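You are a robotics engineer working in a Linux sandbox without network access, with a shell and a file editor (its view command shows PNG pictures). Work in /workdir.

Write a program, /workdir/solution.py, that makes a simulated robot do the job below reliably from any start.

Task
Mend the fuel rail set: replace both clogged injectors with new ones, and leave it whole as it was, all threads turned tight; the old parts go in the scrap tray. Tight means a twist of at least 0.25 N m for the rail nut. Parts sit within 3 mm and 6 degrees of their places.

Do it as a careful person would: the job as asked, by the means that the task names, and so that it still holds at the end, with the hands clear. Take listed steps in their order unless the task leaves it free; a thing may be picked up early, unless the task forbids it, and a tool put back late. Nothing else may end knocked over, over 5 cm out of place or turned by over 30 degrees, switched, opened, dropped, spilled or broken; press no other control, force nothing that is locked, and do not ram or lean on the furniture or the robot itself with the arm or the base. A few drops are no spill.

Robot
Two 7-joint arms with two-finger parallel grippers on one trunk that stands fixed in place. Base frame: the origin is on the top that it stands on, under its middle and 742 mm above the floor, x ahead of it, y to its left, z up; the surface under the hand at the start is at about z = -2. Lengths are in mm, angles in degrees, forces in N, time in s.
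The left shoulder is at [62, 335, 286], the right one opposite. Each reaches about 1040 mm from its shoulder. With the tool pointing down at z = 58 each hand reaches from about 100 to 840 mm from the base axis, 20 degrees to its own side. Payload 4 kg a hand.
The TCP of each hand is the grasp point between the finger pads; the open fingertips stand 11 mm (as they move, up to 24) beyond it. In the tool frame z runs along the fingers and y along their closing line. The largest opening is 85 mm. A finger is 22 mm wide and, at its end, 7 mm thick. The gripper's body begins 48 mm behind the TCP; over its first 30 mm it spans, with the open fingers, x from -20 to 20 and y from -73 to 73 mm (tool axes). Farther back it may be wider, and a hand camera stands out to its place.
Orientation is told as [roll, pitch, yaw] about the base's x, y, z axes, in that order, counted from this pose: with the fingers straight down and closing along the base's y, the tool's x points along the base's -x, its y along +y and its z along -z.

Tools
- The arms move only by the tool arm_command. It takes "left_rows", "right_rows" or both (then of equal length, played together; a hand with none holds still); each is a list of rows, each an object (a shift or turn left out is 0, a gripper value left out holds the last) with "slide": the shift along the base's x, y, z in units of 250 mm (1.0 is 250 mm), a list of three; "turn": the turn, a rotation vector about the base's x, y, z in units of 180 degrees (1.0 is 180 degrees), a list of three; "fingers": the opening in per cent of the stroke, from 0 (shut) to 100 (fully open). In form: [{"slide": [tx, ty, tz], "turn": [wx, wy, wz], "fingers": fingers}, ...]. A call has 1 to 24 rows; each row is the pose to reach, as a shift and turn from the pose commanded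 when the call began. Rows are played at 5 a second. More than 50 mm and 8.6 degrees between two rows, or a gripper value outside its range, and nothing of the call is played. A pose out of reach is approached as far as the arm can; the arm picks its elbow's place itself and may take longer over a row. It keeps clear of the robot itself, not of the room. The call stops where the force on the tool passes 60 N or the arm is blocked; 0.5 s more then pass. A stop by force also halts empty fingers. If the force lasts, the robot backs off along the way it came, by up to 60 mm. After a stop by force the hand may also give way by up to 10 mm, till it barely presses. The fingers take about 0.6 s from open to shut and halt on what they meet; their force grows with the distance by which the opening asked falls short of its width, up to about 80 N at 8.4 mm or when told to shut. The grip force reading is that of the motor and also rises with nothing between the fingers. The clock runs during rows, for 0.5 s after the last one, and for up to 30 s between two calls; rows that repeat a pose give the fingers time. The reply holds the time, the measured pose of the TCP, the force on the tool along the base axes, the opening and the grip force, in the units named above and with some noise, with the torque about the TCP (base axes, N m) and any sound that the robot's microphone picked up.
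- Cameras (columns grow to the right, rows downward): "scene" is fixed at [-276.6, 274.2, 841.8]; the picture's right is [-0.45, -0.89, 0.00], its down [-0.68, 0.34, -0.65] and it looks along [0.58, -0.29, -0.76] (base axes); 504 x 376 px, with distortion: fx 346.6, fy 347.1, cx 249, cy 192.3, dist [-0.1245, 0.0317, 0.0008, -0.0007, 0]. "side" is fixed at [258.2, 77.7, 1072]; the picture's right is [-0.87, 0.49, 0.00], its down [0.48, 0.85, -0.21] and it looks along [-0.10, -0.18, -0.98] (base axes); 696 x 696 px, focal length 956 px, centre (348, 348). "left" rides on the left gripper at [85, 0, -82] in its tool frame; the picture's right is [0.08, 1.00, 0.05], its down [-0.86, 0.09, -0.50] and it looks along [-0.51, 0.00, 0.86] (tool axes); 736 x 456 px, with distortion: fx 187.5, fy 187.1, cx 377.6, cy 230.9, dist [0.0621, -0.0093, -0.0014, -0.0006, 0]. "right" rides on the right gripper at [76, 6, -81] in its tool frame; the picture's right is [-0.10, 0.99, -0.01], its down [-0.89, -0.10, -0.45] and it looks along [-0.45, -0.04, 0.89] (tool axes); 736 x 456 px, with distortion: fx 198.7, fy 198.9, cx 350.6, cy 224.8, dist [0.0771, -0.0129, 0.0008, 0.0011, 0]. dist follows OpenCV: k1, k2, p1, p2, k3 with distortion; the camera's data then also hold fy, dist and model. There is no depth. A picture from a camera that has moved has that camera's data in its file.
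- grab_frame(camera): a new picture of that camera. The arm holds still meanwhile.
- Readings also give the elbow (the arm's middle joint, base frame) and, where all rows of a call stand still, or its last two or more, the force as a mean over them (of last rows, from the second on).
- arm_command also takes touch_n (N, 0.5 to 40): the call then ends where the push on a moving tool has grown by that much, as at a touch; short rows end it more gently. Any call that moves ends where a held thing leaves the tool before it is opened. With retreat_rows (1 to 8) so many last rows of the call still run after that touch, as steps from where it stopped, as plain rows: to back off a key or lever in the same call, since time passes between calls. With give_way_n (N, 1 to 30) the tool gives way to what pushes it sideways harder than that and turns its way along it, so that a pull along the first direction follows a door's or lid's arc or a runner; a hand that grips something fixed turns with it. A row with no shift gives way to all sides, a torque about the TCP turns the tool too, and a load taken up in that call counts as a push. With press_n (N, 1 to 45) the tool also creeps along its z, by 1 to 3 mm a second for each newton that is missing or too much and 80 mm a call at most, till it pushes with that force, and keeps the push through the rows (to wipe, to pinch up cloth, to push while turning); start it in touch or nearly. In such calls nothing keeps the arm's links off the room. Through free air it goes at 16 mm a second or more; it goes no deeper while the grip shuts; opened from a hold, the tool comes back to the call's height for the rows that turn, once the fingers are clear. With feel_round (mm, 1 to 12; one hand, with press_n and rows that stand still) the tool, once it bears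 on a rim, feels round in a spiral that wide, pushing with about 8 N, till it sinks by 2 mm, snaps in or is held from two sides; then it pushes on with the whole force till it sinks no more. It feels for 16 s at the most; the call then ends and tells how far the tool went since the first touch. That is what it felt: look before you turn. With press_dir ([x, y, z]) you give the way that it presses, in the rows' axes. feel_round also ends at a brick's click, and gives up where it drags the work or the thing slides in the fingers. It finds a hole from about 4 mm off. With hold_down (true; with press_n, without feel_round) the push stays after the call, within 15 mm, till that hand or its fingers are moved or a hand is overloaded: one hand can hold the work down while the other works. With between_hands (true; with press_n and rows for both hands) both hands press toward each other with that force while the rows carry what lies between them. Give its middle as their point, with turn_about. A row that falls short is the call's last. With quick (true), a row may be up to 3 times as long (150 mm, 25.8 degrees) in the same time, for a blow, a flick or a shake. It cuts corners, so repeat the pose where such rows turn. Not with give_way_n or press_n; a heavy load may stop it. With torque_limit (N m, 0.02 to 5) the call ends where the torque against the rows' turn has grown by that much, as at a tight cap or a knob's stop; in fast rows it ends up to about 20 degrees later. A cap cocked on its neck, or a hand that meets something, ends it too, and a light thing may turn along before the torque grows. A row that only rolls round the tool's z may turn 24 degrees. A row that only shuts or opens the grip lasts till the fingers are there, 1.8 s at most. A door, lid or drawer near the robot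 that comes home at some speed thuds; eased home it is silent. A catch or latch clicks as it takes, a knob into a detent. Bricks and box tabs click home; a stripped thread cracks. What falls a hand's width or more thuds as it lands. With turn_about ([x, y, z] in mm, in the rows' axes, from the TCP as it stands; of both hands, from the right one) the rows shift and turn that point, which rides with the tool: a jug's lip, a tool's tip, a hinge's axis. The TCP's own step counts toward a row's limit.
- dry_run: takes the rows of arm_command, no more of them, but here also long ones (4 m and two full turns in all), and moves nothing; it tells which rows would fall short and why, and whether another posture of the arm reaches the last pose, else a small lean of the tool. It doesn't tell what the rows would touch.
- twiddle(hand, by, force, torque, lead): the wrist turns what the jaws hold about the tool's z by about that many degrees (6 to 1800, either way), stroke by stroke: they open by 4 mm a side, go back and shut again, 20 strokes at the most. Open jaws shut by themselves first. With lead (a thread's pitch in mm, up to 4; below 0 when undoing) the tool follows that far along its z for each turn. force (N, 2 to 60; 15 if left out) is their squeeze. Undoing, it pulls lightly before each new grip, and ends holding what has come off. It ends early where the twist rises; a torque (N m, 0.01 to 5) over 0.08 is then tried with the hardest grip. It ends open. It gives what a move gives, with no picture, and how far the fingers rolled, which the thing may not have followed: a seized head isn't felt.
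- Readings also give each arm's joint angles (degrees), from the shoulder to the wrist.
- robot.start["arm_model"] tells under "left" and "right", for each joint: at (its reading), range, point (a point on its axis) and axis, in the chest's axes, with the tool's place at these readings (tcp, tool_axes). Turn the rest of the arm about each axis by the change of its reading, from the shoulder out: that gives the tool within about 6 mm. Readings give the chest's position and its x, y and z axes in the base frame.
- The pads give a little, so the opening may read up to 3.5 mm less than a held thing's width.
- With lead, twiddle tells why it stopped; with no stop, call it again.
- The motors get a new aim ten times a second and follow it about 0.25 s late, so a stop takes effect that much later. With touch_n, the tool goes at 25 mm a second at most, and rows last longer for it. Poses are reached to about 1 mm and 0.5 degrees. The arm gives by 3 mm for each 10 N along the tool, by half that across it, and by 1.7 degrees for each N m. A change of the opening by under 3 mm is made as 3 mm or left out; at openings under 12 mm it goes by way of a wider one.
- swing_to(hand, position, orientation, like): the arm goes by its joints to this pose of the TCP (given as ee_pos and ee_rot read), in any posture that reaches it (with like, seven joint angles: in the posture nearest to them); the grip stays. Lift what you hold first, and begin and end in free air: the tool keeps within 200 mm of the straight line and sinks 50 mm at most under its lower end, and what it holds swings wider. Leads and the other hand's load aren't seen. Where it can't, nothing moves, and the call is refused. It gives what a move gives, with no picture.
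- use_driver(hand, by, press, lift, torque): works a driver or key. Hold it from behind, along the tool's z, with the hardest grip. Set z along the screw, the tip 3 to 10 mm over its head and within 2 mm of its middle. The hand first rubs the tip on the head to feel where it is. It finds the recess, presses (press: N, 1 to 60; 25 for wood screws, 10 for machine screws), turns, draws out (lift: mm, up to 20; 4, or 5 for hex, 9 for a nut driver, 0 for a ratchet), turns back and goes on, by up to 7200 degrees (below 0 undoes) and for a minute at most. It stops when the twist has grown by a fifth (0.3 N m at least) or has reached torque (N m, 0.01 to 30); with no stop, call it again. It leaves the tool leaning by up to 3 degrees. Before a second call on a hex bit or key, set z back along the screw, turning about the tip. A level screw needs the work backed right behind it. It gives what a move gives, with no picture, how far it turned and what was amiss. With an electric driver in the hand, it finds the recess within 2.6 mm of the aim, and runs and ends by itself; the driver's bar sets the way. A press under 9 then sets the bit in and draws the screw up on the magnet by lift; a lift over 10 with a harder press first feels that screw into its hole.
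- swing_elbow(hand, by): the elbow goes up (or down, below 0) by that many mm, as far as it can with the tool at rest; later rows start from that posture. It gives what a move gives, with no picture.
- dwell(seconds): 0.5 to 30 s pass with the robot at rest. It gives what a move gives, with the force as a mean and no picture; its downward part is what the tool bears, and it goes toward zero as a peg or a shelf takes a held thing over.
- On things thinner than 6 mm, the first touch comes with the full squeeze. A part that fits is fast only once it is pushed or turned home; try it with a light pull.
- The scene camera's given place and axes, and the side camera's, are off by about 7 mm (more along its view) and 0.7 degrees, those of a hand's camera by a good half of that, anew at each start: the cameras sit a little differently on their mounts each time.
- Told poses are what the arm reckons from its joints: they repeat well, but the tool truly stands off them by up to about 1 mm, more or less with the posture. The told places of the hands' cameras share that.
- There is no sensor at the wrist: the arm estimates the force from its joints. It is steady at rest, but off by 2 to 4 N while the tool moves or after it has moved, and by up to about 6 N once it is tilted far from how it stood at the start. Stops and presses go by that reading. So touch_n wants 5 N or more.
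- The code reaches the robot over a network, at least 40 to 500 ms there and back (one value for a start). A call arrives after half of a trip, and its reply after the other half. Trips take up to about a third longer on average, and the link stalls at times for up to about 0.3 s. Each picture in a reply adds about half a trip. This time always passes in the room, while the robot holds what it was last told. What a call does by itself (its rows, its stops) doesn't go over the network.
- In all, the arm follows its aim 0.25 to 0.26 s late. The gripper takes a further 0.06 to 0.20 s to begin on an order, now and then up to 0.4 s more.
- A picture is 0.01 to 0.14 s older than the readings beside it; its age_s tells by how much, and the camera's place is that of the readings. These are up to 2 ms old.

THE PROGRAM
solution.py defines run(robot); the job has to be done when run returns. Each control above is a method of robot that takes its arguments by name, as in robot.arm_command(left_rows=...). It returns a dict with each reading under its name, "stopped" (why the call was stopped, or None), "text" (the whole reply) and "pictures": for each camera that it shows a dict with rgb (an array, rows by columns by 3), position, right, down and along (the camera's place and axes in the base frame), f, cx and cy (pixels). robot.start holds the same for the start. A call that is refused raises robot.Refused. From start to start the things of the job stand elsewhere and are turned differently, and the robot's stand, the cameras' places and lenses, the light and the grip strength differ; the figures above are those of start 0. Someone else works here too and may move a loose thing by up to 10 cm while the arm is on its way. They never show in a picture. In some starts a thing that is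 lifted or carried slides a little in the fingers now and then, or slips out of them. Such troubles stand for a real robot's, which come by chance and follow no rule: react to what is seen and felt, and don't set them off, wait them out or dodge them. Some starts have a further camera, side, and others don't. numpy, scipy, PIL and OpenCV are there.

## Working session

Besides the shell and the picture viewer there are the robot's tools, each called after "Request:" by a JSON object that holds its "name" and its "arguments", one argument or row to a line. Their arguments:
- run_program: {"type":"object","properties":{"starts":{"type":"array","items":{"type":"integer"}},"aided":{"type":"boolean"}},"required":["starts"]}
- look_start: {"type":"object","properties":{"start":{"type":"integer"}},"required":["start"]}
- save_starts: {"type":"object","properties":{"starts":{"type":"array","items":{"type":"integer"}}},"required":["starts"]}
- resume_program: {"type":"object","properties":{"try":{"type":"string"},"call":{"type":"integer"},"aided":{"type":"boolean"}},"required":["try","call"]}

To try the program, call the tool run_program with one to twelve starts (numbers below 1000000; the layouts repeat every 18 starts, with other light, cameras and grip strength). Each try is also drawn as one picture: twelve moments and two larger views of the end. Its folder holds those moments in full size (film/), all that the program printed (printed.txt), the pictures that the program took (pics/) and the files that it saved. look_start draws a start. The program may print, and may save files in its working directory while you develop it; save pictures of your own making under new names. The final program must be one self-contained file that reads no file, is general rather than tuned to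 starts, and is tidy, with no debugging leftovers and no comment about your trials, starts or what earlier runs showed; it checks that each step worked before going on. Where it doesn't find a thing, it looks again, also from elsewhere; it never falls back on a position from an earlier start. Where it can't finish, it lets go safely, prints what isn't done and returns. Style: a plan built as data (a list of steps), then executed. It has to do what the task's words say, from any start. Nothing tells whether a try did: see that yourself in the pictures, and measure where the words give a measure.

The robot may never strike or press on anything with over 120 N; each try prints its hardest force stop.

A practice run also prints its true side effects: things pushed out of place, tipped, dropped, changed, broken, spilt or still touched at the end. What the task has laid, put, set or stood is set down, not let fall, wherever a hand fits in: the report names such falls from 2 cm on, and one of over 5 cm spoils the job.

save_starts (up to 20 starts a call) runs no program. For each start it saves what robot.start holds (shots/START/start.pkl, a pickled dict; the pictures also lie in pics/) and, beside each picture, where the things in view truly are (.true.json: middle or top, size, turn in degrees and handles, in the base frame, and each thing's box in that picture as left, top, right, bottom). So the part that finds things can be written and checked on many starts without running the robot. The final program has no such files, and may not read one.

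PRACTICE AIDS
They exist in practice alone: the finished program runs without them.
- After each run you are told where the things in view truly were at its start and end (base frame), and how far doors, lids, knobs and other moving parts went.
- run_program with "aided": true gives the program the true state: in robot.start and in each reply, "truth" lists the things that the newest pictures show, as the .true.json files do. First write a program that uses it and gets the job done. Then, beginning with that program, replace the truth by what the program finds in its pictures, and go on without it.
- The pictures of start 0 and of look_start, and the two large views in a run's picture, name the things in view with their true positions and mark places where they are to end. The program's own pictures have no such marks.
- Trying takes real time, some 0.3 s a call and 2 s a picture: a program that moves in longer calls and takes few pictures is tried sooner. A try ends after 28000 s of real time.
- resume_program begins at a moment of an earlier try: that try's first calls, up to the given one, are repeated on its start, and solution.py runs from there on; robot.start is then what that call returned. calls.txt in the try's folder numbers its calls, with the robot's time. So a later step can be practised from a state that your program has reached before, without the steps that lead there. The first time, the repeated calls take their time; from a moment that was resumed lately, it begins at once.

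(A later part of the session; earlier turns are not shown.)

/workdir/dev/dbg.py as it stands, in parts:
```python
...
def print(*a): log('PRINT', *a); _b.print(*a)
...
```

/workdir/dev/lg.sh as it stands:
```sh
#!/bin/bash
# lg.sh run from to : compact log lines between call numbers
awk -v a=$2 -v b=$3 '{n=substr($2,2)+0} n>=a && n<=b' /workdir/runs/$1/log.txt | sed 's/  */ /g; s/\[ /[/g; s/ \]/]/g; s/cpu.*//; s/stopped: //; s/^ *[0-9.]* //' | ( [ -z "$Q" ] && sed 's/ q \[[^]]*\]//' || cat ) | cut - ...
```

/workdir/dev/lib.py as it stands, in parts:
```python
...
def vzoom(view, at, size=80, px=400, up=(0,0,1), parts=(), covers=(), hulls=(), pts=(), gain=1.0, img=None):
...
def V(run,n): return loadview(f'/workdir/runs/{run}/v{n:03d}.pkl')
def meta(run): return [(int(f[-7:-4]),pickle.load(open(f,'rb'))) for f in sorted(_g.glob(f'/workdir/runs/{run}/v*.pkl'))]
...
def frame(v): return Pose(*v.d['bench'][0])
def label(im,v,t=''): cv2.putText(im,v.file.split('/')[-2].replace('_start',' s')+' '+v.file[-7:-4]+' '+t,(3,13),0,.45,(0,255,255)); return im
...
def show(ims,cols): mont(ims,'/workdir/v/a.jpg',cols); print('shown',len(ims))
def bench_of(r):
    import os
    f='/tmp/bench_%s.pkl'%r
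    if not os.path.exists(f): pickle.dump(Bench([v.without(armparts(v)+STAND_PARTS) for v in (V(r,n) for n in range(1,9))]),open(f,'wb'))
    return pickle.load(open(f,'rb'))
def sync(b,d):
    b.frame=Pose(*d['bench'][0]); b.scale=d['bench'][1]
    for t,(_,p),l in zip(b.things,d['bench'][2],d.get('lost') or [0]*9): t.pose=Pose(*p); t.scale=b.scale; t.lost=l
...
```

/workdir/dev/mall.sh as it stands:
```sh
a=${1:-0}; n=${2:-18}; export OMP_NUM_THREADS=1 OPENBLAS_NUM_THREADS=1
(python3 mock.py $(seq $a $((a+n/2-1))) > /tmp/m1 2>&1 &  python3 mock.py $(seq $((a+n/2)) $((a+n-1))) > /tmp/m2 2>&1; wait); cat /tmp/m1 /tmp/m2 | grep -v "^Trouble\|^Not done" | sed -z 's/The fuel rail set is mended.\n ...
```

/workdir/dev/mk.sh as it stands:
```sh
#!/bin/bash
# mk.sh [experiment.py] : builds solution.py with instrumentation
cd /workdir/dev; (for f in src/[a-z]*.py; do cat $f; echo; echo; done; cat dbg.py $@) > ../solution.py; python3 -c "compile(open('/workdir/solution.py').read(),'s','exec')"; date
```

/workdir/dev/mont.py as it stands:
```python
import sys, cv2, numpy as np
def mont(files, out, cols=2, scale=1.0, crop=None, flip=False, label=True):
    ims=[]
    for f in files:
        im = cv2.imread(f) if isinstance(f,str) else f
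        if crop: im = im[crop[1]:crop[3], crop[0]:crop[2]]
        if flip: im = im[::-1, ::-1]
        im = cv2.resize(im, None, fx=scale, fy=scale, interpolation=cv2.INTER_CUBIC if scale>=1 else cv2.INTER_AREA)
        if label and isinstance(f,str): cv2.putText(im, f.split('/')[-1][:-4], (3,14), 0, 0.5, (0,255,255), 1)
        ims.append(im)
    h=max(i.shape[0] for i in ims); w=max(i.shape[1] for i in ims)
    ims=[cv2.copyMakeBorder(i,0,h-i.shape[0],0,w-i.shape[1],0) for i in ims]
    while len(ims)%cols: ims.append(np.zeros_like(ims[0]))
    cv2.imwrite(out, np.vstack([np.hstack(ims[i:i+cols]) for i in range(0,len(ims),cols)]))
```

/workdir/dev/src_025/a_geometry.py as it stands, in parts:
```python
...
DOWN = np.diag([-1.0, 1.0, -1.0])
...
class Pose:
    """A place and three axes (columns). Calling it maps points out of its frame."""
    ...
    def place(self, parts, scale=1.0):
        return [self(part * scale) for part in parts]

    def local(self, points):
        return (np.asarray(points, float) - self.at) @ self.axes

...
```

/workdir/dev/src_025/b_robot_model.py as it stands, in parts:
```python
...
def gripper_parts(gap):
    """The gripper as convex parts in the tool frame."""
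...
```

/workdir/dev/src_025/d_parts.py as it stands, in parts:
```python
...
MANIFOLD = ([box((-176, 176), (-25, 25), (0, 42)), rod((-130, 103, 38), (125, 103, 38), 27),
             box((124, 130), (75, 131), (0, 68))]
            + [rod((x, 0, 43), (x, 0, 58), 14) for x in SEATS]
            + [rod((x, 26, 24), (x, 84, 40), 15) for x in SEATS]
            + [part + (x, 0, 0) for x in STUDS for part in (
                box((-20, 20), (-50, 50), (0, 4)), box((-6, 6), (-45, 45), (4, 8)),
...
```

```bash
cd /workdir/dev && grep -n "STEP\|PRINT\|DROP\|CRASH" ../runs/025_start66/log.txt | cut -c1-170; echo; grep -n "STEP\|PRINT\|DROP\|CRASH" ../runs/025_start59/log.txt | cut -c1-170
```

```text
3:   0.0 #0 STEP find the set, the tray and the new injectors
27:  77.2 #29 STEP take off the first rail nut
100: 282.9 #102 DROP nut
102: 288.6 #103 PRINT Trouble in the step 'take off the first rail nut': the nut slipped out of the left hand.
105: 292.4 #105 STEP take off the first rail nut
129: 352.2 #130 PRINT Trouble in the step 'take off the first rail nut': the nut is no longer where it was.
132: 356.4 #132 STEP take off the first rail nut
144: 375.6 #143 PRINT Trouble in the step 'take off the first rail nut': the nut is no longer where it was.
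147: 380.1 #145 STEP take off the first rail nut
160: 402.6 #157 PRINT Trouble in the step 'take off the first rail nut': the nut is no longer where it was.
163: 406.8 #159 STEP take off the first rail nut
177: 434.4 #172 PRINT Trouble in the step 'take off the first rail nut': the nut is no longer where it was.
180: 438.9 #174 STEP take off the first rail nut
256: 630.9 #255 STEP take off the second rail nut
337: 847.3 #335 STEP take off the rail
360: 899.7 #358 STEP scrap the first clogged injector
386: 954.6 #385 STEP scrap the second clogged injector
413:1016.6 #414 STEP fit the first new injector
433:1074.1 #436 DROP injector
435:1078.7 #437 PRINT Trouble in the step 'fit the first new injector': the injector slipped out of the right hand.
438:1082.3 #439 STEP fit the first new injector
517:1233.4 #513 STEP fit the second new injector
537:1283.3 #534 DROP injector
539:1289.4 #535 PRINT Trouble in the step 'fit the second new injector': the injector slipped out of the right hand.
542:1293.3 #537 STEP fit the second new injector
620:1449.1 #610 STEP put the rail back
640:1485.8 #629 DROP rail
642:1489.4 #630 PRINT Trouble in the step 'put the rail back': the rail slipped out of the left hand.
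645:1493.0 #632 STEP put the rail back
714:1618.2 #694 STEP screw the first rail nut on tight
735:1662.2 #715 DROP nut
737:1668.2 #716 PRINT Trouble in the step 'screw the first rail nut on tight': the nut slipped out of the left hand.
740:1671.7 #718 STEP screw the first rail nut on tight
762:1716.8 #740 PRINT Trouble in the step 'screw the first rail nut on tight': the fingers met something on their way to the nut.
765:1720.4 #742 STEP screw the first rail nut on tight
783:1756.2 #759 PRINT Trouble in the step 'screw the first rail nut on tight': the fingers met something on their way to the nut.
786:1759.7 #761 STEP screw the first rail nut on tight
805:1797.8 #780 PRINT Trouble in the step 'screw the first rail nut on tight': the fingers met something on their way to the nut.
808:1801.2 #782 STEP screw the first rail nut on tight
828:1844.9 #803 PRINT Trouble in the step 'screw the first rail nut on tight': the fingers met something on their way to the nut.
831:1848.3 #805 STEP screw the first rail nut on tight
850:1890.7 #824 PRINT Trouble in the step 'screw the first rail nut on tight': the fingers met something on their way to the nut.
853:1894.1 #826 STEP screw the first rail nut on tight
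874:1946.2 #848 PRINT Trouble in the step 'screw the first rail nut on tight': the fingers met something on their way to the nut.
877:1949.8 #850 STEP screw the first rail nut on tight
992:2242.9 #965 STEP screw the second rail nut on tight
1016:2290.6 #990 DROP nut
1018:2294.8 #991 PRINT Trouble in the step 'screw the second rail nut on tight': the nut slipped out of the right hand.
1021:2298.6 #993 STEP screw the second rail nut on tight
1135:2587.5 #1106 STEP bring the hands clear
1138:2598.9 #1109 PRINT The fuel rail set is mended.

3:   0.0 #0 STEP find the set, the tray and the new injectors
27:  68.2 #29 STEP take off the first rail nut
94: 251.0 #96 DROP nut
96: 255.2 #97 PRINT Trouble in the step 'take off the first rail nut': the nut slipped out of the left hand.
99: 258.8 #99 STEP take off the first rail nut
137: 334.1 #138 PRINT Trouble in the step 'take off the first rail nut': the nut is no longer where it was.
140: 337.9 #140 STEP take off the first rail nut
187: 422.2 #186 STEP take off the second rail nut
247: 566.5 #246 DROP nut
249: 570.6 #247 PRINT Trouble in the step 'take off the second rail nut': the nut slipped out of the right hand.
252: 574.0 #249 STEP take off the second rail nut
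336: 761.3 #336 STEP take off the rail
355: 802.0 #355 STEP scrap the first clogged injector
370: 827.5 #371 DROP injector
372: 835.4 #372 PRINT Trouble in the step 'scrap the first clogged injector': the injector slipped out of the left hand.
375: 839.2 #374 STEP scrap the first clogged injector
417: 931.0 #420 STEP scrap the second clogged injector
441: 980.1 #445 STEP fit the first new injector
462:1032.2 #467 PRINT Trouble in the step 'fit the first new injector': the injector slipped out of the right hand.
465:1035.6 #469 STEP fit the first new injector
493:1101.9 #499 PRINT Trouble in the step 'fit the first new injector': the injector slipped out of the right hand.
496:1105.2 #501 STEP fit the first new injector
515:1141.2 #523 PRINT Trouble in the step 'fit the first new injector': the right arm finds no way to its place.
516:1141.2 #523 STEP fit the first new injector
532:1176.8 #539 PRINT Trouble in the step 'fit the first new injector': the fingers did not shut on the injector.
535:1180.3 #541 STEP fit the first new injector
576:1294.4 #588 PRINT Trouble in the step 'fit the first new injector': there is no room for the right hand at its place.
577:1294.4 #588 STEP fit the first new injector
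629:1386.8 #635 PRINT Trouble in the step 'fit the first new injector': the injector slipped out of the left hand.
632:1390.1 #637 STEP fit the first new injector
695:1500.2 #694 STEP fit the second new injector
759:1611.6 #751 STEP put the rail back
776:1639.4 #767 DROP rail
778:1643.9 #768 PRINT Trouble in the step 'put the rail back': the rail slipped out of the left hand.
781:1647.8 #770 STEP put the rail back
853:1767.0 #836 STEP screw the first rail nut on tight
873:1799.0 #855 DROP nut
875:1803.4 #856 PRINT Trouble in the step 'screw the first rail nut on tight': the nut slipped out of the left hand.
878:1806.9 #858 STEP screw the first rail nut on tight
989:2071.6 #968 STEP screw the second rail nut on tight
1096:2339.4 #1074 STEP bring the hands clear
1099:2350.0 #1077 PRINT The fuel rail set is mended.
```

```bash
cd /workdir/dev && W=200 ./lg.sh 025_start59 445 545 | grep -v "view "
```

```text
#445 SEE injector find match 0.57 [295.9 -178.7 24.] yaw 138.7 tilt 72.1 | err [2.9 4.3 12.] yaw -107.0 tilt 70 
#445 STEP fit the first new injector
#447 L follow<travel<travel [232.1 393.6 110.2] [13.2 -21.6 147.5] g 85.1 F [0 0 0] T 0.33
#448 L follow<travel<travel [232.7 393.5 70.] [13.1 -21.6 147.4] g 85.1 F [-1 -1 -2] T 0.08
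#451 L follow<travel<travel [201.4 425.2 71.9] [22.1 12.3 152.6] g 85.1 F [0 0 0] T 0.14
#452 SEE injector find match 0.90 [198.6 400.4 4.5] yaw 62.7 tilt 89.6 | err [-0.4 0.4 -0.5] yaw 60.0 tilt 90 
#454 L follow<travel<travel [369.3 539.9 379.4] [0.1 0.1 -119.9] g 85.1 F [0 -2 -1] T 0.17
#455 R set_gap<travel<travel [370. -540. 380.4] [-0.4 0. 120.2] g 28.9 F [0 0 -1] T 0.1
#457 R follow<travel<travel [525.7 167.7 294.3] [1.8 13.7 -93.] g 28.9 F [-1 -1 -1] T -0.07
#458 R follow<travel<travel [190.3 399.6 63.7] [0.4 12.7 -29.6] g 28.9 F [0 0 -1] T -0.08
#459 SEE injector fit match 0.89 [198.6 400.3 4.5] yaw 59.7 tilt 90.0 | err [-0.4 0.3 -0.5] yaw 60.0 tilt 90 
#459 SEE injector fit match 0.89 [198.6 400.3 4.7] yaw 57.2 tilt 90.4 | err [-0.4 0.3 -0.3] yaw 60.0 tilt 90 
#460 R follow<move<settle [187.2 402.3 42.7] [-0.1 12.7 -30.2] g 28.9 F [0 0 -1] T -0.02
#461 R follow<move<settle [186.2 401.8 42.5] [0. 13.2 -30.2] g 28.9 F [-1 0 0] T -0.04
#462 R shift<feel<close_on [182.7 404.1 22.8] [-0.1 13.2 -30.2] g 28.9 F [-2 -1 -1] T -0.11
#463 R set_gap<close_on<pick_up [182.7 404.1 23.3] [0. 13.2 -30.2] g 17.1 F [-1 -1 0] T -0.09
#464 R shift<lift<pick_up [182. 404.3 53.2] [0. 13.2 -30.2] g 17.1 F [-2 -1 -2] T -0.16
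#465 R follow<move<travel [185. 402.6 67.7] [-0.1 13.2 -30.2] g 17.1 F [0 0 -1] T -0.24
#467 R follow<travel<travel [224.3 187.5 221.6] [-32.6 -32.4 -140.7] g 0.0 F [-1 2 1] T 0.07 heard: thud stopped in row 21 (right hand): the held thing left the tool; the commanded pose is now the mea
#467 PRINT Trouble in the step 'fit the first new injector': the injector slipped out of the right hand.
#468 R set_gap<draw_back<carry_out [224.4 187.4 221.5] [-32.6 -32.5 -140.6] g 6.1 F [-2 1 0] T -0.08
#469 R shift<draw_back<carry_out [245.4 183.2 243.1] [-32.6 -32.4 -140.6] g 6.1 F [-1 0 0] T -0.15
#469 STEP fit the first new injector
#471 R follow<travel<travel [395.7 -511.4 376.4] [-1.2 -2. 124.1] g 6.1 F [1 0 -1] T -0.03
#472 R follow<travel<travel [369.8 -539.5 379.8] [0.1 0. 120.2] g 6.1 F [0 2 -1] T 0.0
#474 L follow<travel<travel [198.8 175.5 217.5] [0.1 0.1 -119.9] g 85.1 F [0 0 -1] T 0.27
#477 L follow<travel<travel [199. 175.4 217.8] [-0.4 -0.2 84.] g 85.1 F [0 -1 -1] T 0.15
#478 L follow<travel<travel [198.9 175.2 217.7] [-0.1 -0.2 29.9] g 85.1 F [-1 -1 0] T 0.16
#479 SEE injector find match 0.88 [142.8 223.1 2.4] yaw -1.1 tilt 90.8 | err [-0.2 1.1 -2.6] yaw -7.0 tilt 90 
#481 L follow<travel<travel [147.2 184.9 71.2] [24.9 0.1 0.] g 85.1 F [-1 -3 0] T 0.07
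#484 L follow<travel<travel [146.5 184.1 70.7] [0.2 -25. 90.] g 85.1 F [0 0 -2] T 0.24
#485 SEE injector find match 0.88 [143.3 223.3 4.] yaw -8.6 tilt 89.7 | err [0.3 1.3 -1.] yaw -7.0 tilt 90 
#487 L follow<travel<travel [369.4 540.6 380.5] [-0.1 -0.1 -120.2] g 85.1 F [1 -1 -2] T 0.03
#488 L follow<travel<travel [369.7 540. 380.6] [-0.1 -0.1 -120.1] g 85.1 F [1 -1 -2] T -0.12
#489 R set_gap<travel<travel [369.8 -539.7 379.7] [0.1 0. 120.2] g 28.9 F [0 2 -1] T -0.09
#491 R follow<travel<travel [254.3 180.5 134.6] [-0.7 11.5 -111.9] g 28.9 F [0 -1 -1] T 0.04
#492 R follow<travel<travel [148.4 229.3 62.3] [0. 12.6 -97.3] g 28.9 F [0 -1 -1] T 0.03
#493 SEE injector fit match 0.88 [143.2 222.8 4.5] yaw -6.1 tilt 90.2 | err [0.2 0.8 -0.5] yaw -7.0 tilt 90 
#493 SEE injector fit match 0.89 [143.2 222.9 4.9] yaw -1.6 tilt 91.0 | err [0.2 0.9 -0.1] yaw -7.0 tilt 90 
#494 R follow<move<settle [149. 234. 43.6] [-0.2 13.3 -97.4] g 28.9 F [0 0 0] T -0.09
#495 R follow<move<settle [149.8 233.2 43.3] [-0.2 13.3 -97.4] g 28.9 F [-1 -2 0] T -0.09
#496 R shift<feel<close_on [149.4 237.4 23.8] [-0.2 13.3 -97.3] g 28.9 F [0 -1 0] T -0.1
#497 R set_gap<close_on<pick_up [149.6 237.4 24.] [-0.2 13.3 -97.3] g 17.1 F [0 -1 0] T -0.1
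#498 R shift<lift<pick_up [149.8 237.8 53.6] [-0.2 13.4 -97.4] g 17.1 F [0 0 -3] T -0.24
#499 R follow<move<travel [148. 223.1 112.2] [-0.2 13.4 -97.4] g 0.0 F [0 -1 -1] T 0.0 stopped in row 4 (right hand): the held thing left the tool; the commanded pose is now the measured one
#499 PRINT Trouble in the step 'fit the first new injector': the injector slipped out of the right hand.
#500 R set_gap<draw_back<carry_out [148. 223.2 112.3] [-0.2 13.3 -97.4] g 6.1 F [0 0 -1] T 0.01
#501 R shift<draw_back<carry_out [147.4 215.5 141.7] [-0.2 13.4 -97.4] g 6.1 F [0 -2 -2] T -0.16
#501 STEP fit the first new injector
#503 R follow<travel<travel [446. -457.9 349.] [-0.8 1.4 139.5] g 6.1 F [0 0 -2] T -0.14
#504 R follow<travel<travel [369.8 -538.7 379.2] [-0.2 0.1 120.] g 6.1 F [1 1 -1] T -0.01
#506 L follow<travel<travel [145.4 201.8 217.7] [0.1 0.1 150.2] g 85.1 F [-1 -1 0] T 0.02
#509 L follow<travel<travel [144.4 112.5 197.4] [-13. -21.7 122.2] g 85.1 F [0 -1 0] T 0.36
#510 SEE injector find match 0.85 [128. 285.1 11.5] yaw -151.9 tilt 70.6 | err [-4. 3.1 4.5] yaw 7.0 tilt 72 
#512 L follow<travel<travel [132.6 206.8 165.3] [-13.3 -21.4 122.3] g 85.1 F [0 -2 0] T 0.17
#515 L follow<travel<travel [204.4 278.4 164.1] [22.1 -12.5 117.7] g 85.1 F [-1 -2 -3] T -0.02
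#516 SEE injector find match 0.78 [128.7 284.2 14.] yaw -160.5 tilt 74.0 | err [-3.3 2.2 7.] yaw 7.0 tilt 72 
#518 L follow<travel<travel [370.1 539.9 380.3] [-0.1 0.2 -119.8] g 85.1 F [0 -2 -1] T 0.05
#519 R set_gap<travel<travel [369.5 -539.5 378.9] [-0.2 0.1 120.] g 71.1 F [1 2 -1] T 0.12
#520 dry can_follow<travel<travel right hand would fall short: row 18, 19 (row 18: the arm would meet the robot's body; short by 3.0 mm and 0.0 degrees; no clear posture reaches the last pose from her
#521 dry can_follow<travel<travel right hand would fall short: row 18, 19 (row 18: the arm would meet the robot's body; short by 3.0 mm and 0.0 degrees; no clear posture reaches the last pose from her
#522 dry can_follow<travel<travel right hand would fall short: row 17, 18 (row 17: the arm would meet the robot's body; short by 3.0 mm and 0.0 degrees; no clear posture reaches the last pose from her
#523 dry can_follow<travel<travel right hand would fall short: row 16, 17 (row 16: the arm would meet the robot's body; short by 3.0 mm and 0.0 degrees; no clear posture reaches the last pose from her
#523 PRINT Trouble in the step 'fit the first new injector': the right arm finds no way to its place.
#523 STEP fit the first new injector
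#525 L follow<travel<travel [204.1 278. 166.6] [0.2 -24.8 179.9] g 85.1 F [1 0 -2] T 0.04
#528 L follow<travel<travel [132.6 204.7 166.1] [-21.9 -12.3 152.3] g 85.1 F [1 -1 -1] T 0.15
#529 SEE injector find match 0.58 [129.5 281.1 10.8] yaw 10.3 tilt 85.6 | err [-2.5 -0.9 3.8] yaw 7.0 tilt 72 
#531 L follow<travel<travel [369.8 540.3 380.3] [-0.2 -0.3 -120.1] g 85.1 F [1 -1 0] T 0.16
#532 R set_gap<travel<travel [369.5 -539.2 379.9] [-0.2 0.1 120.1] g 23.9 F [0 1 0] T -0.06
#534 R follow<travel<travel [257.8 208.2 212.4] [-1.4 -7.7 121.7] g 23.9 F [-1 0 0] T 0.05
#535 R follow<travel<travel [151.6 253.4 69.7] [0.2 -8.7 121.7] g 23.9 F [0 0 0] T -0.09
#536 SEE injector fit match 0.54 [129.5 281. 9.6] yaw -12.7 tilt 80.9 | err [-2.5 -1. 2.6] yaw 7.0 tilt 72 
#536 SEE injector fit match 0.49 [129.2 282.4 8.2] yaw -26.0 tilt 75.8 | err [-2.8 0.4 1.2] yaw 7.0 tilt 72 
#537 R follow<move<settle [147.8 259.2 51.3] [0. -3.9 120.2] g 23.9 F [0 0 -1] T 0.02
#538 R shift<feel<close_on [147.9 259.9 31.4] [0. -3.9 120.3] g 23.9 F [0 -1 0] T -0.09
#539 R set_gap<close_on<pick_up [147.8 260.1 32.1] [0. -4. 120.2] g 0.0 F [-1 0 1] T -0.06
#539 PRINT Trouble in the step 'fit the first new injector': the fingers did not shut on the injector.
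#540 R set_gap<draw_back<carry_out [146.9 260. 31.] [0.1 -3.9 120.2] g 6.1 F [0 0 -1] T 0.0
#541 R shift<draw_back<carry_out [148.4 257.8 61.2] [0.1 -3.9 120.2] g 6.1 F [0 0 -1] T -0.08
#541 STEP fit the first new injector
#543 R follow<travel<travel [507. -316.7 333.2] [-3.8 2.1 131.2] g 6.1 F [0 1 -1] T -0.15
#544 R follow<travel<travel [369.5 -539.2 379.5] [-0.1 0.2 119.9] g 6.1 F [0 0 -2] T 0.22
```

```bash
cd /workdir/dev && W=200 ./lg.sh 025_start59 370 420 | grep -v "view "
```

```text
#371 DROP injector
#372 L follow<travel<travel [260.5 -190.1 121.6] [0.2 -39.9 -19.9] g 0.0 F [-1 -1 1] T 0.25 heard: thud
#372 PRINT Trouble in the step 'scrap the first clogged injector': the injector slipped out of the left hand.
#373 L set_gap<draw_back<carry_out [260.6 -190.1 121.6] [0.2 -39.9 -19.9] g 6.1 F [-1 -1 1] T 0.24
#374 L shift<draw_back<carry_out [242.1 -183.7 144.7] [0.1 -40. -20.] g 6.1 F [0 -2 0] T 0.26
#374 STEP scrap the first clogged injector
#376 L follow<travel<travel [510.5 327. 280.5] [-22.6 -6.7 147.2] g 6.1 F [1 -2 0] T 0.27
#377 L follow<travel<travel [370.1 540.3 379.7] [0.2 -0.2 -119.7] g 6.1 F [1 -1 1] T 0.13
#378 R set_gap<travel<travel [369.8 -539.7 379.8] [0.1 0.2 120.3] g 85.1 F [0 -1 -1] T -0.04
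#380 R follow<travel<travel [284.4 -199. 217.5] [-0.1 0.1 120.2] g 85.1 F [1 -2 -1] T -0.04
#383 R follow<travel<travel [285.4 -198.9 218.1] [0.3 0. -90.3] g 85.1 F [-1 1 -1] T 0.07
#384 R follow<travel<travel [285.4 -198.8 218.] [0.3 0. -90.4] g 85.1 F [-1 1 -1] T 0.07
#385 SEE injector find match 0.81 [281.7 -159.3 8.9] yaw -176.7 tilt 72.4 | err [-1.3 -0.3 -2.1] yaw 179.0 tilt 72 
#387 R follow<travel<travel [282.6 -154.6 89.4] [0. -0.2 120.] g 85.1 F [0 0 0] T 0.3
#388 R follow<travel<travel [282.7 -154.5 89.7] [0. -0.2 120.1] g 85.1 F [0 0 0] T 0.29
#391 R follow<travel<travel [282.7 -154.1 135.] [0. 0.2 -120.1] g 85.1 F [-1 0 -1] T 0.09
#392 SEE injector find match 0.81 [280.9 -159.4 10.6] yaw -173.7 tilt 72.0 | err [-2.1 -0.4 -0.4] yaw 179.0 tilt 72 
#394 R follow<travel<travel [370. -540. 380.6] [-0.4 0. 120.2] g 85.1 F [0 0 -1] T 0.08
#395 L set_gap<travel<travel [370.1 540.3 379.6] [0.2 -0.2 -119.7] g 28.9 F [1 -1 1] T 0.17
#397 L follow<travel<travel [314.9 -186. 201.9] [-0.8 -17.5 94.7] g 28.9 F [0 0 0] T 0.18
#398 L follow<travel<travel [281.9 -196.1 62.8] [-0.2 -18.1 89.5] g 28.9 F [-1 0 -1] T 0.23
#399 SEE injector fit match 0.82 [281.6 -159.4 10.7] yaw -176.1 tilt 72.0 | err [-1.4 -0.4 -0.3] yaw 179.0 tilt 72 
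#399 SEE injector fit match 0.82 [281.8 -162.5 13.1] yaw -176.7 tilt 74.0 | err [-1.2 -3.5 2.1] yaw 179.0 tilt 72 
#400 L follow<move<settle [282.4 -189.3 45.] [0.2 -17.7 88.9] g 28.9 F [0 -1 -1] T 0.2
#401 L follow<move<settle [282.6 -190.9 44.] [-0.2 -18.2 89.] g 28.9 F [0 -1 -1] T 0.01
#402 L follow<move<settle [282.6 -189.7 44.2] [-0.2 -18.1 89.5] g 28.9 F [-1 -1 -2] T 0.03
#403 L shift<feel<close_on [282.4 -183.3 26.1] [-0.2 -18.1 89.5] g 28.9 F [-1 -1 2] T 0.05
#404 L set_gap<close_on<pick_up [281.9 -184.5 26.9] [-0.1 -18.1 89.4] g 18.6 F [-2 -2 3] T 0.11
#405 L shift<lift<pick_up [282.4 -183.5 55.2] [-0.2 -18.1 89.5] g 18.6 F [0 0 -2] T 0.09
#406 L follow<move<travel [282. -187.8 68.9] [-0.1 -18.1 89.5] g 18.6 F [0 -2 -1] T 0.15
#408 L follow<travel<travel [292.6 -176.6 145.9] [-0.2 0. 60.] g 18.6 F [-1 0 -1] T 0.08
#411 L follow<travel<travel [296.5 -177.9 98.3] [0.3 0.1 10.2] g 18.6 F [0 -1 0] T 0.15
#412 L follow<move<scrap_injector [296.6 -177.8 58.] [0.3 0.1 10.2] g 18.6 F [0 -1 -1] T 0.05
#413 L shift<feel<scrap_injector [296.3 -178.3 37.9] [0.3 -0.1 10.3] g 18.6 F [0 -1 4] T 0.27
#414 L set_gap<let_go<scrap_injector [296.1 -177.8 36.3] [0.3 -0.1 10.3] g 30.4 F [1 -1 0] T 0.25
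#415 L follow<move<let_go [296.2 -177.8 71.5] [0.3 -0.1 10.3] g 30.4 F [-1 -1 -1] T 0.06
#416 L follow<move<travel [296.9 -177.8 86.2] [0.2 -0.1 10.3] g 30.4 F [0 -2 -1] T 0.06
#417 L set_gap<travel<travel [296.8 -177.7 85.9] [0.3 -0.1 9.9] g 85.1 F [0 -2 -1] T 0.05
#419 L follow<travel<travel [297.1 -178.1 146.2] [-0.2 0.2 0.4] g 85.1 F [0 -1 0] T 0.22
#420 SEE injector find match 0.82 [313.3 -175.8 15.1] yaw 93.6 tilt 82.3 | err [-2.7 -0.8 4.1] yaw 94.0 tilt 72 
#420 STEP scrap the second clogged injector
```

```bash
cd /workdir/dev && W=200 ./lg.sh 025_start66 715 880 | grep  "SEE\|PRINT\|feel\|close_on\|view.*pick_up<fetch" | head -70; W=200 ./lg.sh 025_start59 430 445 | grep -v "view "
```

```text
#716 PRINT Trouble in the step 'screw the first rail nut on tight': the nut slipped out of the left hand.
#725 SEE nut find match 1.00 [362.8 217.9 2.6] yaw 0.0 tilt 0.0 | err [0.8 -0.1 0.6] yaw -31.0 tilt 0 
#732 SEE nut find match 1.00 [362.2 218.1 1.3] yaw 0.0 tilt 0.0 | err [0.2 0.1 -0.7] yaw -31.0 tilt 0 
#737 SEE nut fit match 1.00 [362.1 218. 1.6] yaw 0.0 tilt 0.0 | err [0.1 0. -0.4] yaw -31.0 tilt 0 
#737 SEE nut fit match 1.00 [361.9 217.9 1.4] yaw 0.0 tilt 0.0 | err [-0.1 -0.1 -0.6] yaw -31.0 tilt 0 
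#739 L shift<feel<close_on [362.5 217.7 35.] [-0.1 -0.3 -139.8] g 35.6 F [2 0 3] T 0.24 stopped in row 7 (left hand): the force on the tool changed by as much as was asked; the commanded pose now li
#740 L shift<feel<close_on [362.3 217.5 35.] [-0.1 -0.4 -139.8] g 35.6 F [2 0 3] T 0.21 stopped in row 4 (left hand): the force on the tool changed by as much as was asked; the commanded pose now li
#740 PRINT Trouble in the step 'screw the first rail nut on tight': the fingers met something on their way to the nut.
#751 SEE nut find match 1.00 [362.2 218. 0.9] yaw 0.0 tilt 0.0 | err [0.2 -0. -1.1] yaw -31.0 tilt 0 
#756 SEE nut fit match 1.00 [362.1 217.9 1.6] yaw 0.0 tilt 0.0 | err [0.1 -0.1 -0.4] yaw -31.0 tilt 0 
#756 SEE nut fit match 1.00 [361.5 217.8 0.8] yaw 0.0 tilt 0.0 | err [-0.5 -0.2 -1.2] yaw -31.0 tilt 0 
#758 L shift<feel<close_on [361.6 217.4 35.1] [0.1 -0.6 -160.] g 35.2 F [1 0 1] T 0.2 stopped in row 7 (left hand): the force on the tool changed by as much as was asked; the commanded pose now li
#759 L shift<feel<close_on [362. 217.5 35.] [0. -0.7 -160.1] g 35.2 F [0 0 0] T 0.27 stopped in row 4 (left hand): the force on the tool changed by as much as was asked; the commanded pose now li
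#759 PRINT Trouble in the step 'screw the first rail nut on tight': the fingers met something on their way to the nut.
#769 SEE nut find match 1.00 [362.4 218.7 2.5] yaw 0.0 tilt 0.0 | err [0.4 0.7 0.5] yaw -31.0 tilt 0 
#776 SEE nut fit match 1.00 [362. 218.2 2.1] yaw 0.0 tilt 0.0 | err [0. 0.2 0.1] yaw -31.0 tilt 0 
#776 SEE nut fit match 1.00 [361.6 217.9 1.9] yaw 0.0 tilt 0.0 | err [-0.4 -0.1 -0.1] yaw -31.0 tilt 0 
#779 R shift<feel<close_on [363. 218.9 35.] [-0.5 -0.3 -140.] g 35.6 F [1 0 2] T 0.02 stopped in row 8 (right hand): the force on the tool changed by as much as was asked; the commanded pose now l
#780 R shift<feel<close_on [362.9 218.4 34.5] [0. -0.2 -140.] g 35.6 F [0 -1 2] T 0.09 stopped in row 4 (right hand): the force on the tool changed by as much as was asked; the commanded pose now l
#780 PRINT Trouble in the step 'screw the first rail nut on tight': the fingers met something on their way to the nut.
#792 SEE nut find match 1.00 [362.4 218.3 2.] yaw 0.0 tilt 0.0 | err [0.4 0.3 0.] yaw -31.0 tilt 0 
#799 SEE nut fit match 1.00 [362.2 218.3 2.2] yaw 0.0 tilt 0.0 | err [0.2 0.3 0.2] yaw -31.0 tilt 0 
#799 SEE nut fit match 1.00 [361.5 218. 2.1] yaw 0.0 tilt 0.0 | err [-0.5 0. 0.1] yaw -31.0 tilt 0 
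#802 R shift<feel<close_on [362.2 218.9 35.4] [-0.2 0. -160.] g 35.6 F [1 -2 2] T -0.2 stopped in row 8 (right hand): the force on the tool changed by as much as was asked; the commanded pose now l
#803 R shift<feel<close_on [362.2 219.2 35.1] [-0.3 -0.4 -159.9] g 35.6 F [0 -2 0] T 0.09 stopped in row 5 (right hand): the force on the tool changed by as much as was asked; the commanded pose now l
#803 PRINT Trouble in the step 'screw the first rail nut on tight': the fingers met something on their way to the nut.
#814 SEE nut find match 1.00 [362. 218.1 4.2] yaw 0.0 tilt 0.0 | err [-0. 0.1 2.2] yaw -31.0 tilt 0 
#821 SEE nut fit match 0.87 [362.5 218.3 2.5] yaw 0.0 tilt 0.0 | err [0.5 0.3 0.5] yaw -31.0 tilt 0 
#821 SEE nut fit match 1.00 [362.1 218.1 1.6] yaw 0.0 tilt 0.0 | err [0.1 0.1 -0.4] yaw -31.0 tilt 0 
#823 L shift<feel<close_on [361.9 217.7 35.1] [-0.2 -0.3 -140.] g 34.8 F [2 0 4] T 0.21 stopped in row 7 (left hand): the force on the tool changed by as much as was asked; the commanded pose now li
#824 L shift<feel<close_on [362.7 218.2 35.4] [-0.2 -0.3 -140.] g 34.8 F [1 0 4] T 0.08 stopped in row 4 (left hand): the force on the tool changed by as much as was asked; the commanded pose now li
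#824 PRINT Trouble in the step 'screw the first rail nut on tight': the fingers met something on their way to the nut.
#837 SEE nut find match 1.00 [362.4 218.1 4.7] yaw 0.0 tilt 0.0 | err [0.4 0.1 2.7] yaw -31.0 tilt 0 
#844 SEE nut fit match 0.95 [362.7 218.3 3.] yaw 0.0 tilt 0.0 | err [0.7 0.3 1.] yaw -31.0 tilt 0 
#844 SEE nut fit match 1.00 [361.8 218. 1.5] yaw 0.0 tilt 0.0 | err [-0.2 0. -0.5] yaw -31.0 tilt 0 
#846 L shift<feel<close_on [362. 217.4 35.4] [0.1 -0.3 -159.9] g 34.8 F [1 -1 1] T 0.21 stopped in row 7 (left hand): the force on the tool changed by as much as was asked; the commanded pose now li
#847 L shift<feel<close_on [362.9 218. 35.1] [0.1 -0.4 -160.] g 34.8 F [2 -1 1] T 0.22 stopped in row 4 (left hand): the force on the tool changed by as much as was asked; the commanded pose now li
#848 L shift<feel<close_on [362.6 217.7 35.1] [0. -0.4 -160.] g 34.8 F [2 0 1] T 0.17 stopped in row 4 (left hand): the force on the tool changed by as much as was asked; the commanded pose now li
#848 PRINT Trouble in the step 'screw the first rail nut on tight': the fingers met something on their way to the nut.
#858 SEE nut find match 1.00 [362.3 218.4 2.] yaw 0.0 tilt 0.0 | err [0.3 0.4 -0.] yaw -31.0 tilt 0 
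#865 SEE nut fit match 1.00 [362. 218.2 2.] yaw 0.0 tilt 0.0 | err [-0. 0.2 0.] yaw -31.0 tilt 0 
#865 SEE nut fit match 1.00 [361.5 217.8 2.] yaw 0.0 tilt 0.0 | err [-0.5 -0.2 -0.] yaw -31.0 tilt 0 
#867 R shift<feel<close_on [362.1 218.3 34.8] [-0.8 0. -140.] g 34.8 F [1 -2 0] T 0.04 stopped in row 9 (right hand): the force on the tool changed by as much as was asked; the commanded pose now l
#868 R shift<feel<close_on [361.9 217.7 21.1] [-0.3 0. -139.9] g 34.8 F [0 -1 0] T 0.03
#869 R set_gap<close_on<pick_up [361.9 217.7 21.2] [-0.3 0.1 -139.9] g 23.2 F [0 -1 0] T 0.01
#870 SEE nut fit_in_hand [362.2 218.1 2.2] yaw 0.1 tilt 0.3 | err [0.2 0.1 0.2] yaw -31.0 tilt 0 grip [0.4 -0. 26.1] chg [-0. -0. -0.9] [0. 0. 0.] 
#875 SEE nut fit_in_hand [303.4 198.1 156.] yaw 19.8 tilt 0.1 | err [-0.6 0.1 -0.] yaw -11.0 tilt 1 grip [0.4 -0. 26.2] chg [-0. -0. -0.8] [0. 0. 0.] 
#877 R shift<feel<lower_home [303.2 198.8 153.6] [-0.1 -0.2 -119.9] g 22.8 F [2 -2 1] T 0.03 stopped in row 9 (right hand): the force on the tool changed by as much as was asked; the commanded pose no
#878 R shift<feel<lower_home [303.3 198.8 153.5] [-0.2 -0.2 -119.8] g 22.8 F [1 -2 2] T 0.16 stopped in row 4 (right hand): the force on the tool changed by as much as was asked; the commanded pose no
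#430 L follow<move<travel [284.7 -7.2 159.7] [0. -0.2 90.] g 12.5 F [1 0 -2] T -0.06
#432 L follow<travel<travel [298.2 -177.4 145.] [0. 0.1 90.] g 12.5 F [0 -1 -1] T 0.23
#435 L follow<travel<travel [271.6 -187.4 181.7] [27.6 -28.9 -65.1] g 12.5 F [1 0 -1] T 0.12
#436 L follow<travel<travel [265.8 -190.7 122.6] [30.7 -27.2 -72.3] g 12.5 F [0 -1 0] T 0.35
#437 L follow<move<scrap_injector [265.9 -190.6 81.9] [30.7 -27.2 -72.3] g 12.5 F [-1 0 0] T 0.35
#438 L shift<feel<scrap_injector [266. -190.9 61.6] [30.9 -27.3 -72.3] g 12.5 F [-1 0 4] T 0.55
#439 L set_gap<let_go<scrap_injector [265.7 -190.7 60.5] [30.6 -26.9 -72.2] g 24.7 F [0 -1 1] T 0.34
#440 L follow<move<let_go [244.2 -182.8 87.7] [30.6 -27.1 -72.3] g 24.7 F [0 -1 0] T 0.29
#441 L follow<move<travel [235.2 -179.6 98.5] [30.6 -27.1 -72.3] g 24.7 F [0 -1 1] T 0.26
#442 L set_gap<travel<travel [235. -179.5 99.4] [30.6 -27.1 -72.3] g 85.1 F [0 0 1] T 0.24
#444 L follow<travel<travel [298. -177.5 145.7] [-0.1 0. -0.1] g 85.1 F [0 -1 -2] T 0.13
#445 SEE injector find match 0.57 [295.9 -178.7 24.] yaw 138.7 tilt 72.1 | err [2.9 4.3 12.] yaw -107.0 tilt 70 
#445 STEP fit the first new injector
```

```bash
cd /workdir/dev && W=200 ./lg.sh 025_start66 718 740 | grep view; cat > t26.py <<'EOF'
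from lib import *
r='025_start66'
M=[(n,d) for n,d in meta(r) if 718<=d['call']<=740]
ims=[]
b=bench_of(r)
for n,d in M:
    v=V(r,n); sync(b,d)
    tool=Pose(np.array([362.3,217.5,35.]),Rotation.from_euler('xyz',[0,0,-140],degrees=True).as_matrix()@DOWN)
    ims.append(label(vzoom(v,(362,218,20),220,520,up=(1,0,0.0),hulls=b.frame.place(MANIFOLD,b.scale)[:3]+tool.place(gripper_parts(35.6))[:10]),v))
print(b.frame.local((362,218,2))/b.scale)
show(ims[:4],2)
EOF
python3 t26.py
```

```text
#722 view 104 left look<look<look_at
#725 view 105 left look<look<look_at
#728 view 106 left look<look<look_at
#732 view 107 left look<look<look_at
#737 view 108 left look<look<pick_up
[-186.26   58.43    7.51]
shown 4
```

View /workdir/v/a.jpg

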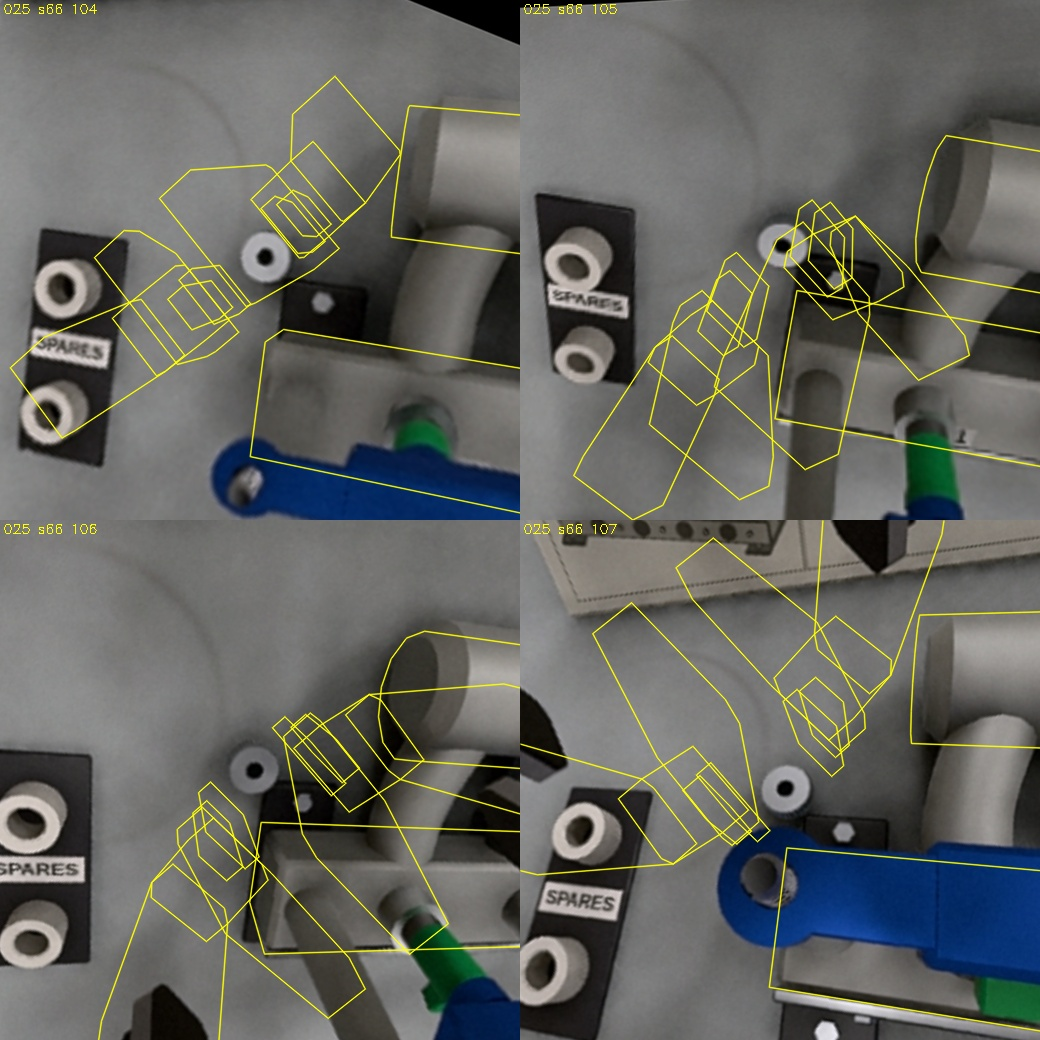

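```bash
cd /workdir/dev && bash mall.sh && ./mk.sh
```

```text
0 ok sim 1107 cpu 17 S49/0s S51/3s r:side r25 r:side r4
1 ok sim 1117 cpu 14 l:side r14 S18/0s r:side r4 S21/0s
2 ok sim 1085 cpu 13 ELBOW ELBOW ELBOW l:side r8 l:side r20 S30/0s S26/0s
3 ok sim 1115 cpu 13 l:side r26 r:side r22
4 ok sim 1147 cpu 13 r:side r22 r:side r5 S24/0s S20/0s
5 ok sim 1133 cpu 13 S36/0s r:side r31 l:side r9
6 ok sim 1135 cpu 13 S33/0s r:side r6 r:side r26
7 ok sim 1212 cpu 16 S30/0s r:awkward r13 l:side r18 S39/0s r:side r32 S43/0s
8 ok sim 1122 cpu 13 r:side r3 r:side r55
9 ok sim 1198 cpu 16 ELBOW ELBOW ELBOW S32/0s r:awkward r21 S26/0s l:side r9 l:side r28 S41/0s
10 ok sim 1125 cpu 13 l:side r14 r:side r9
11 ok sim 1101 cpu 13 r:side r30 l:side r6
12 ok sim 1124 cpu 13 r:side r34 S35/0s r:side r25 S21/0s
13 ok sim 1092 cpu 11 S25/0s S37/0s S32/0s r:side r11
14 ok sim 1146 cpu 14 S44/0s S35/0s r:side r1 r:side r6 S30/0s S23/0s S23/0s
15 ok sim 1113 cpu 13 r:side r31 r:side r36
16 ok sim 1111 cpu 13 l:side r7 r:side r4 S21/0s
17 ok sim 1161 cpu 15 S34/0s S33/0s l:side r3 r:side r24 S45/0s S35/0s S35/0s
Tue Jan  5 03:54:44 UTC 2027
```

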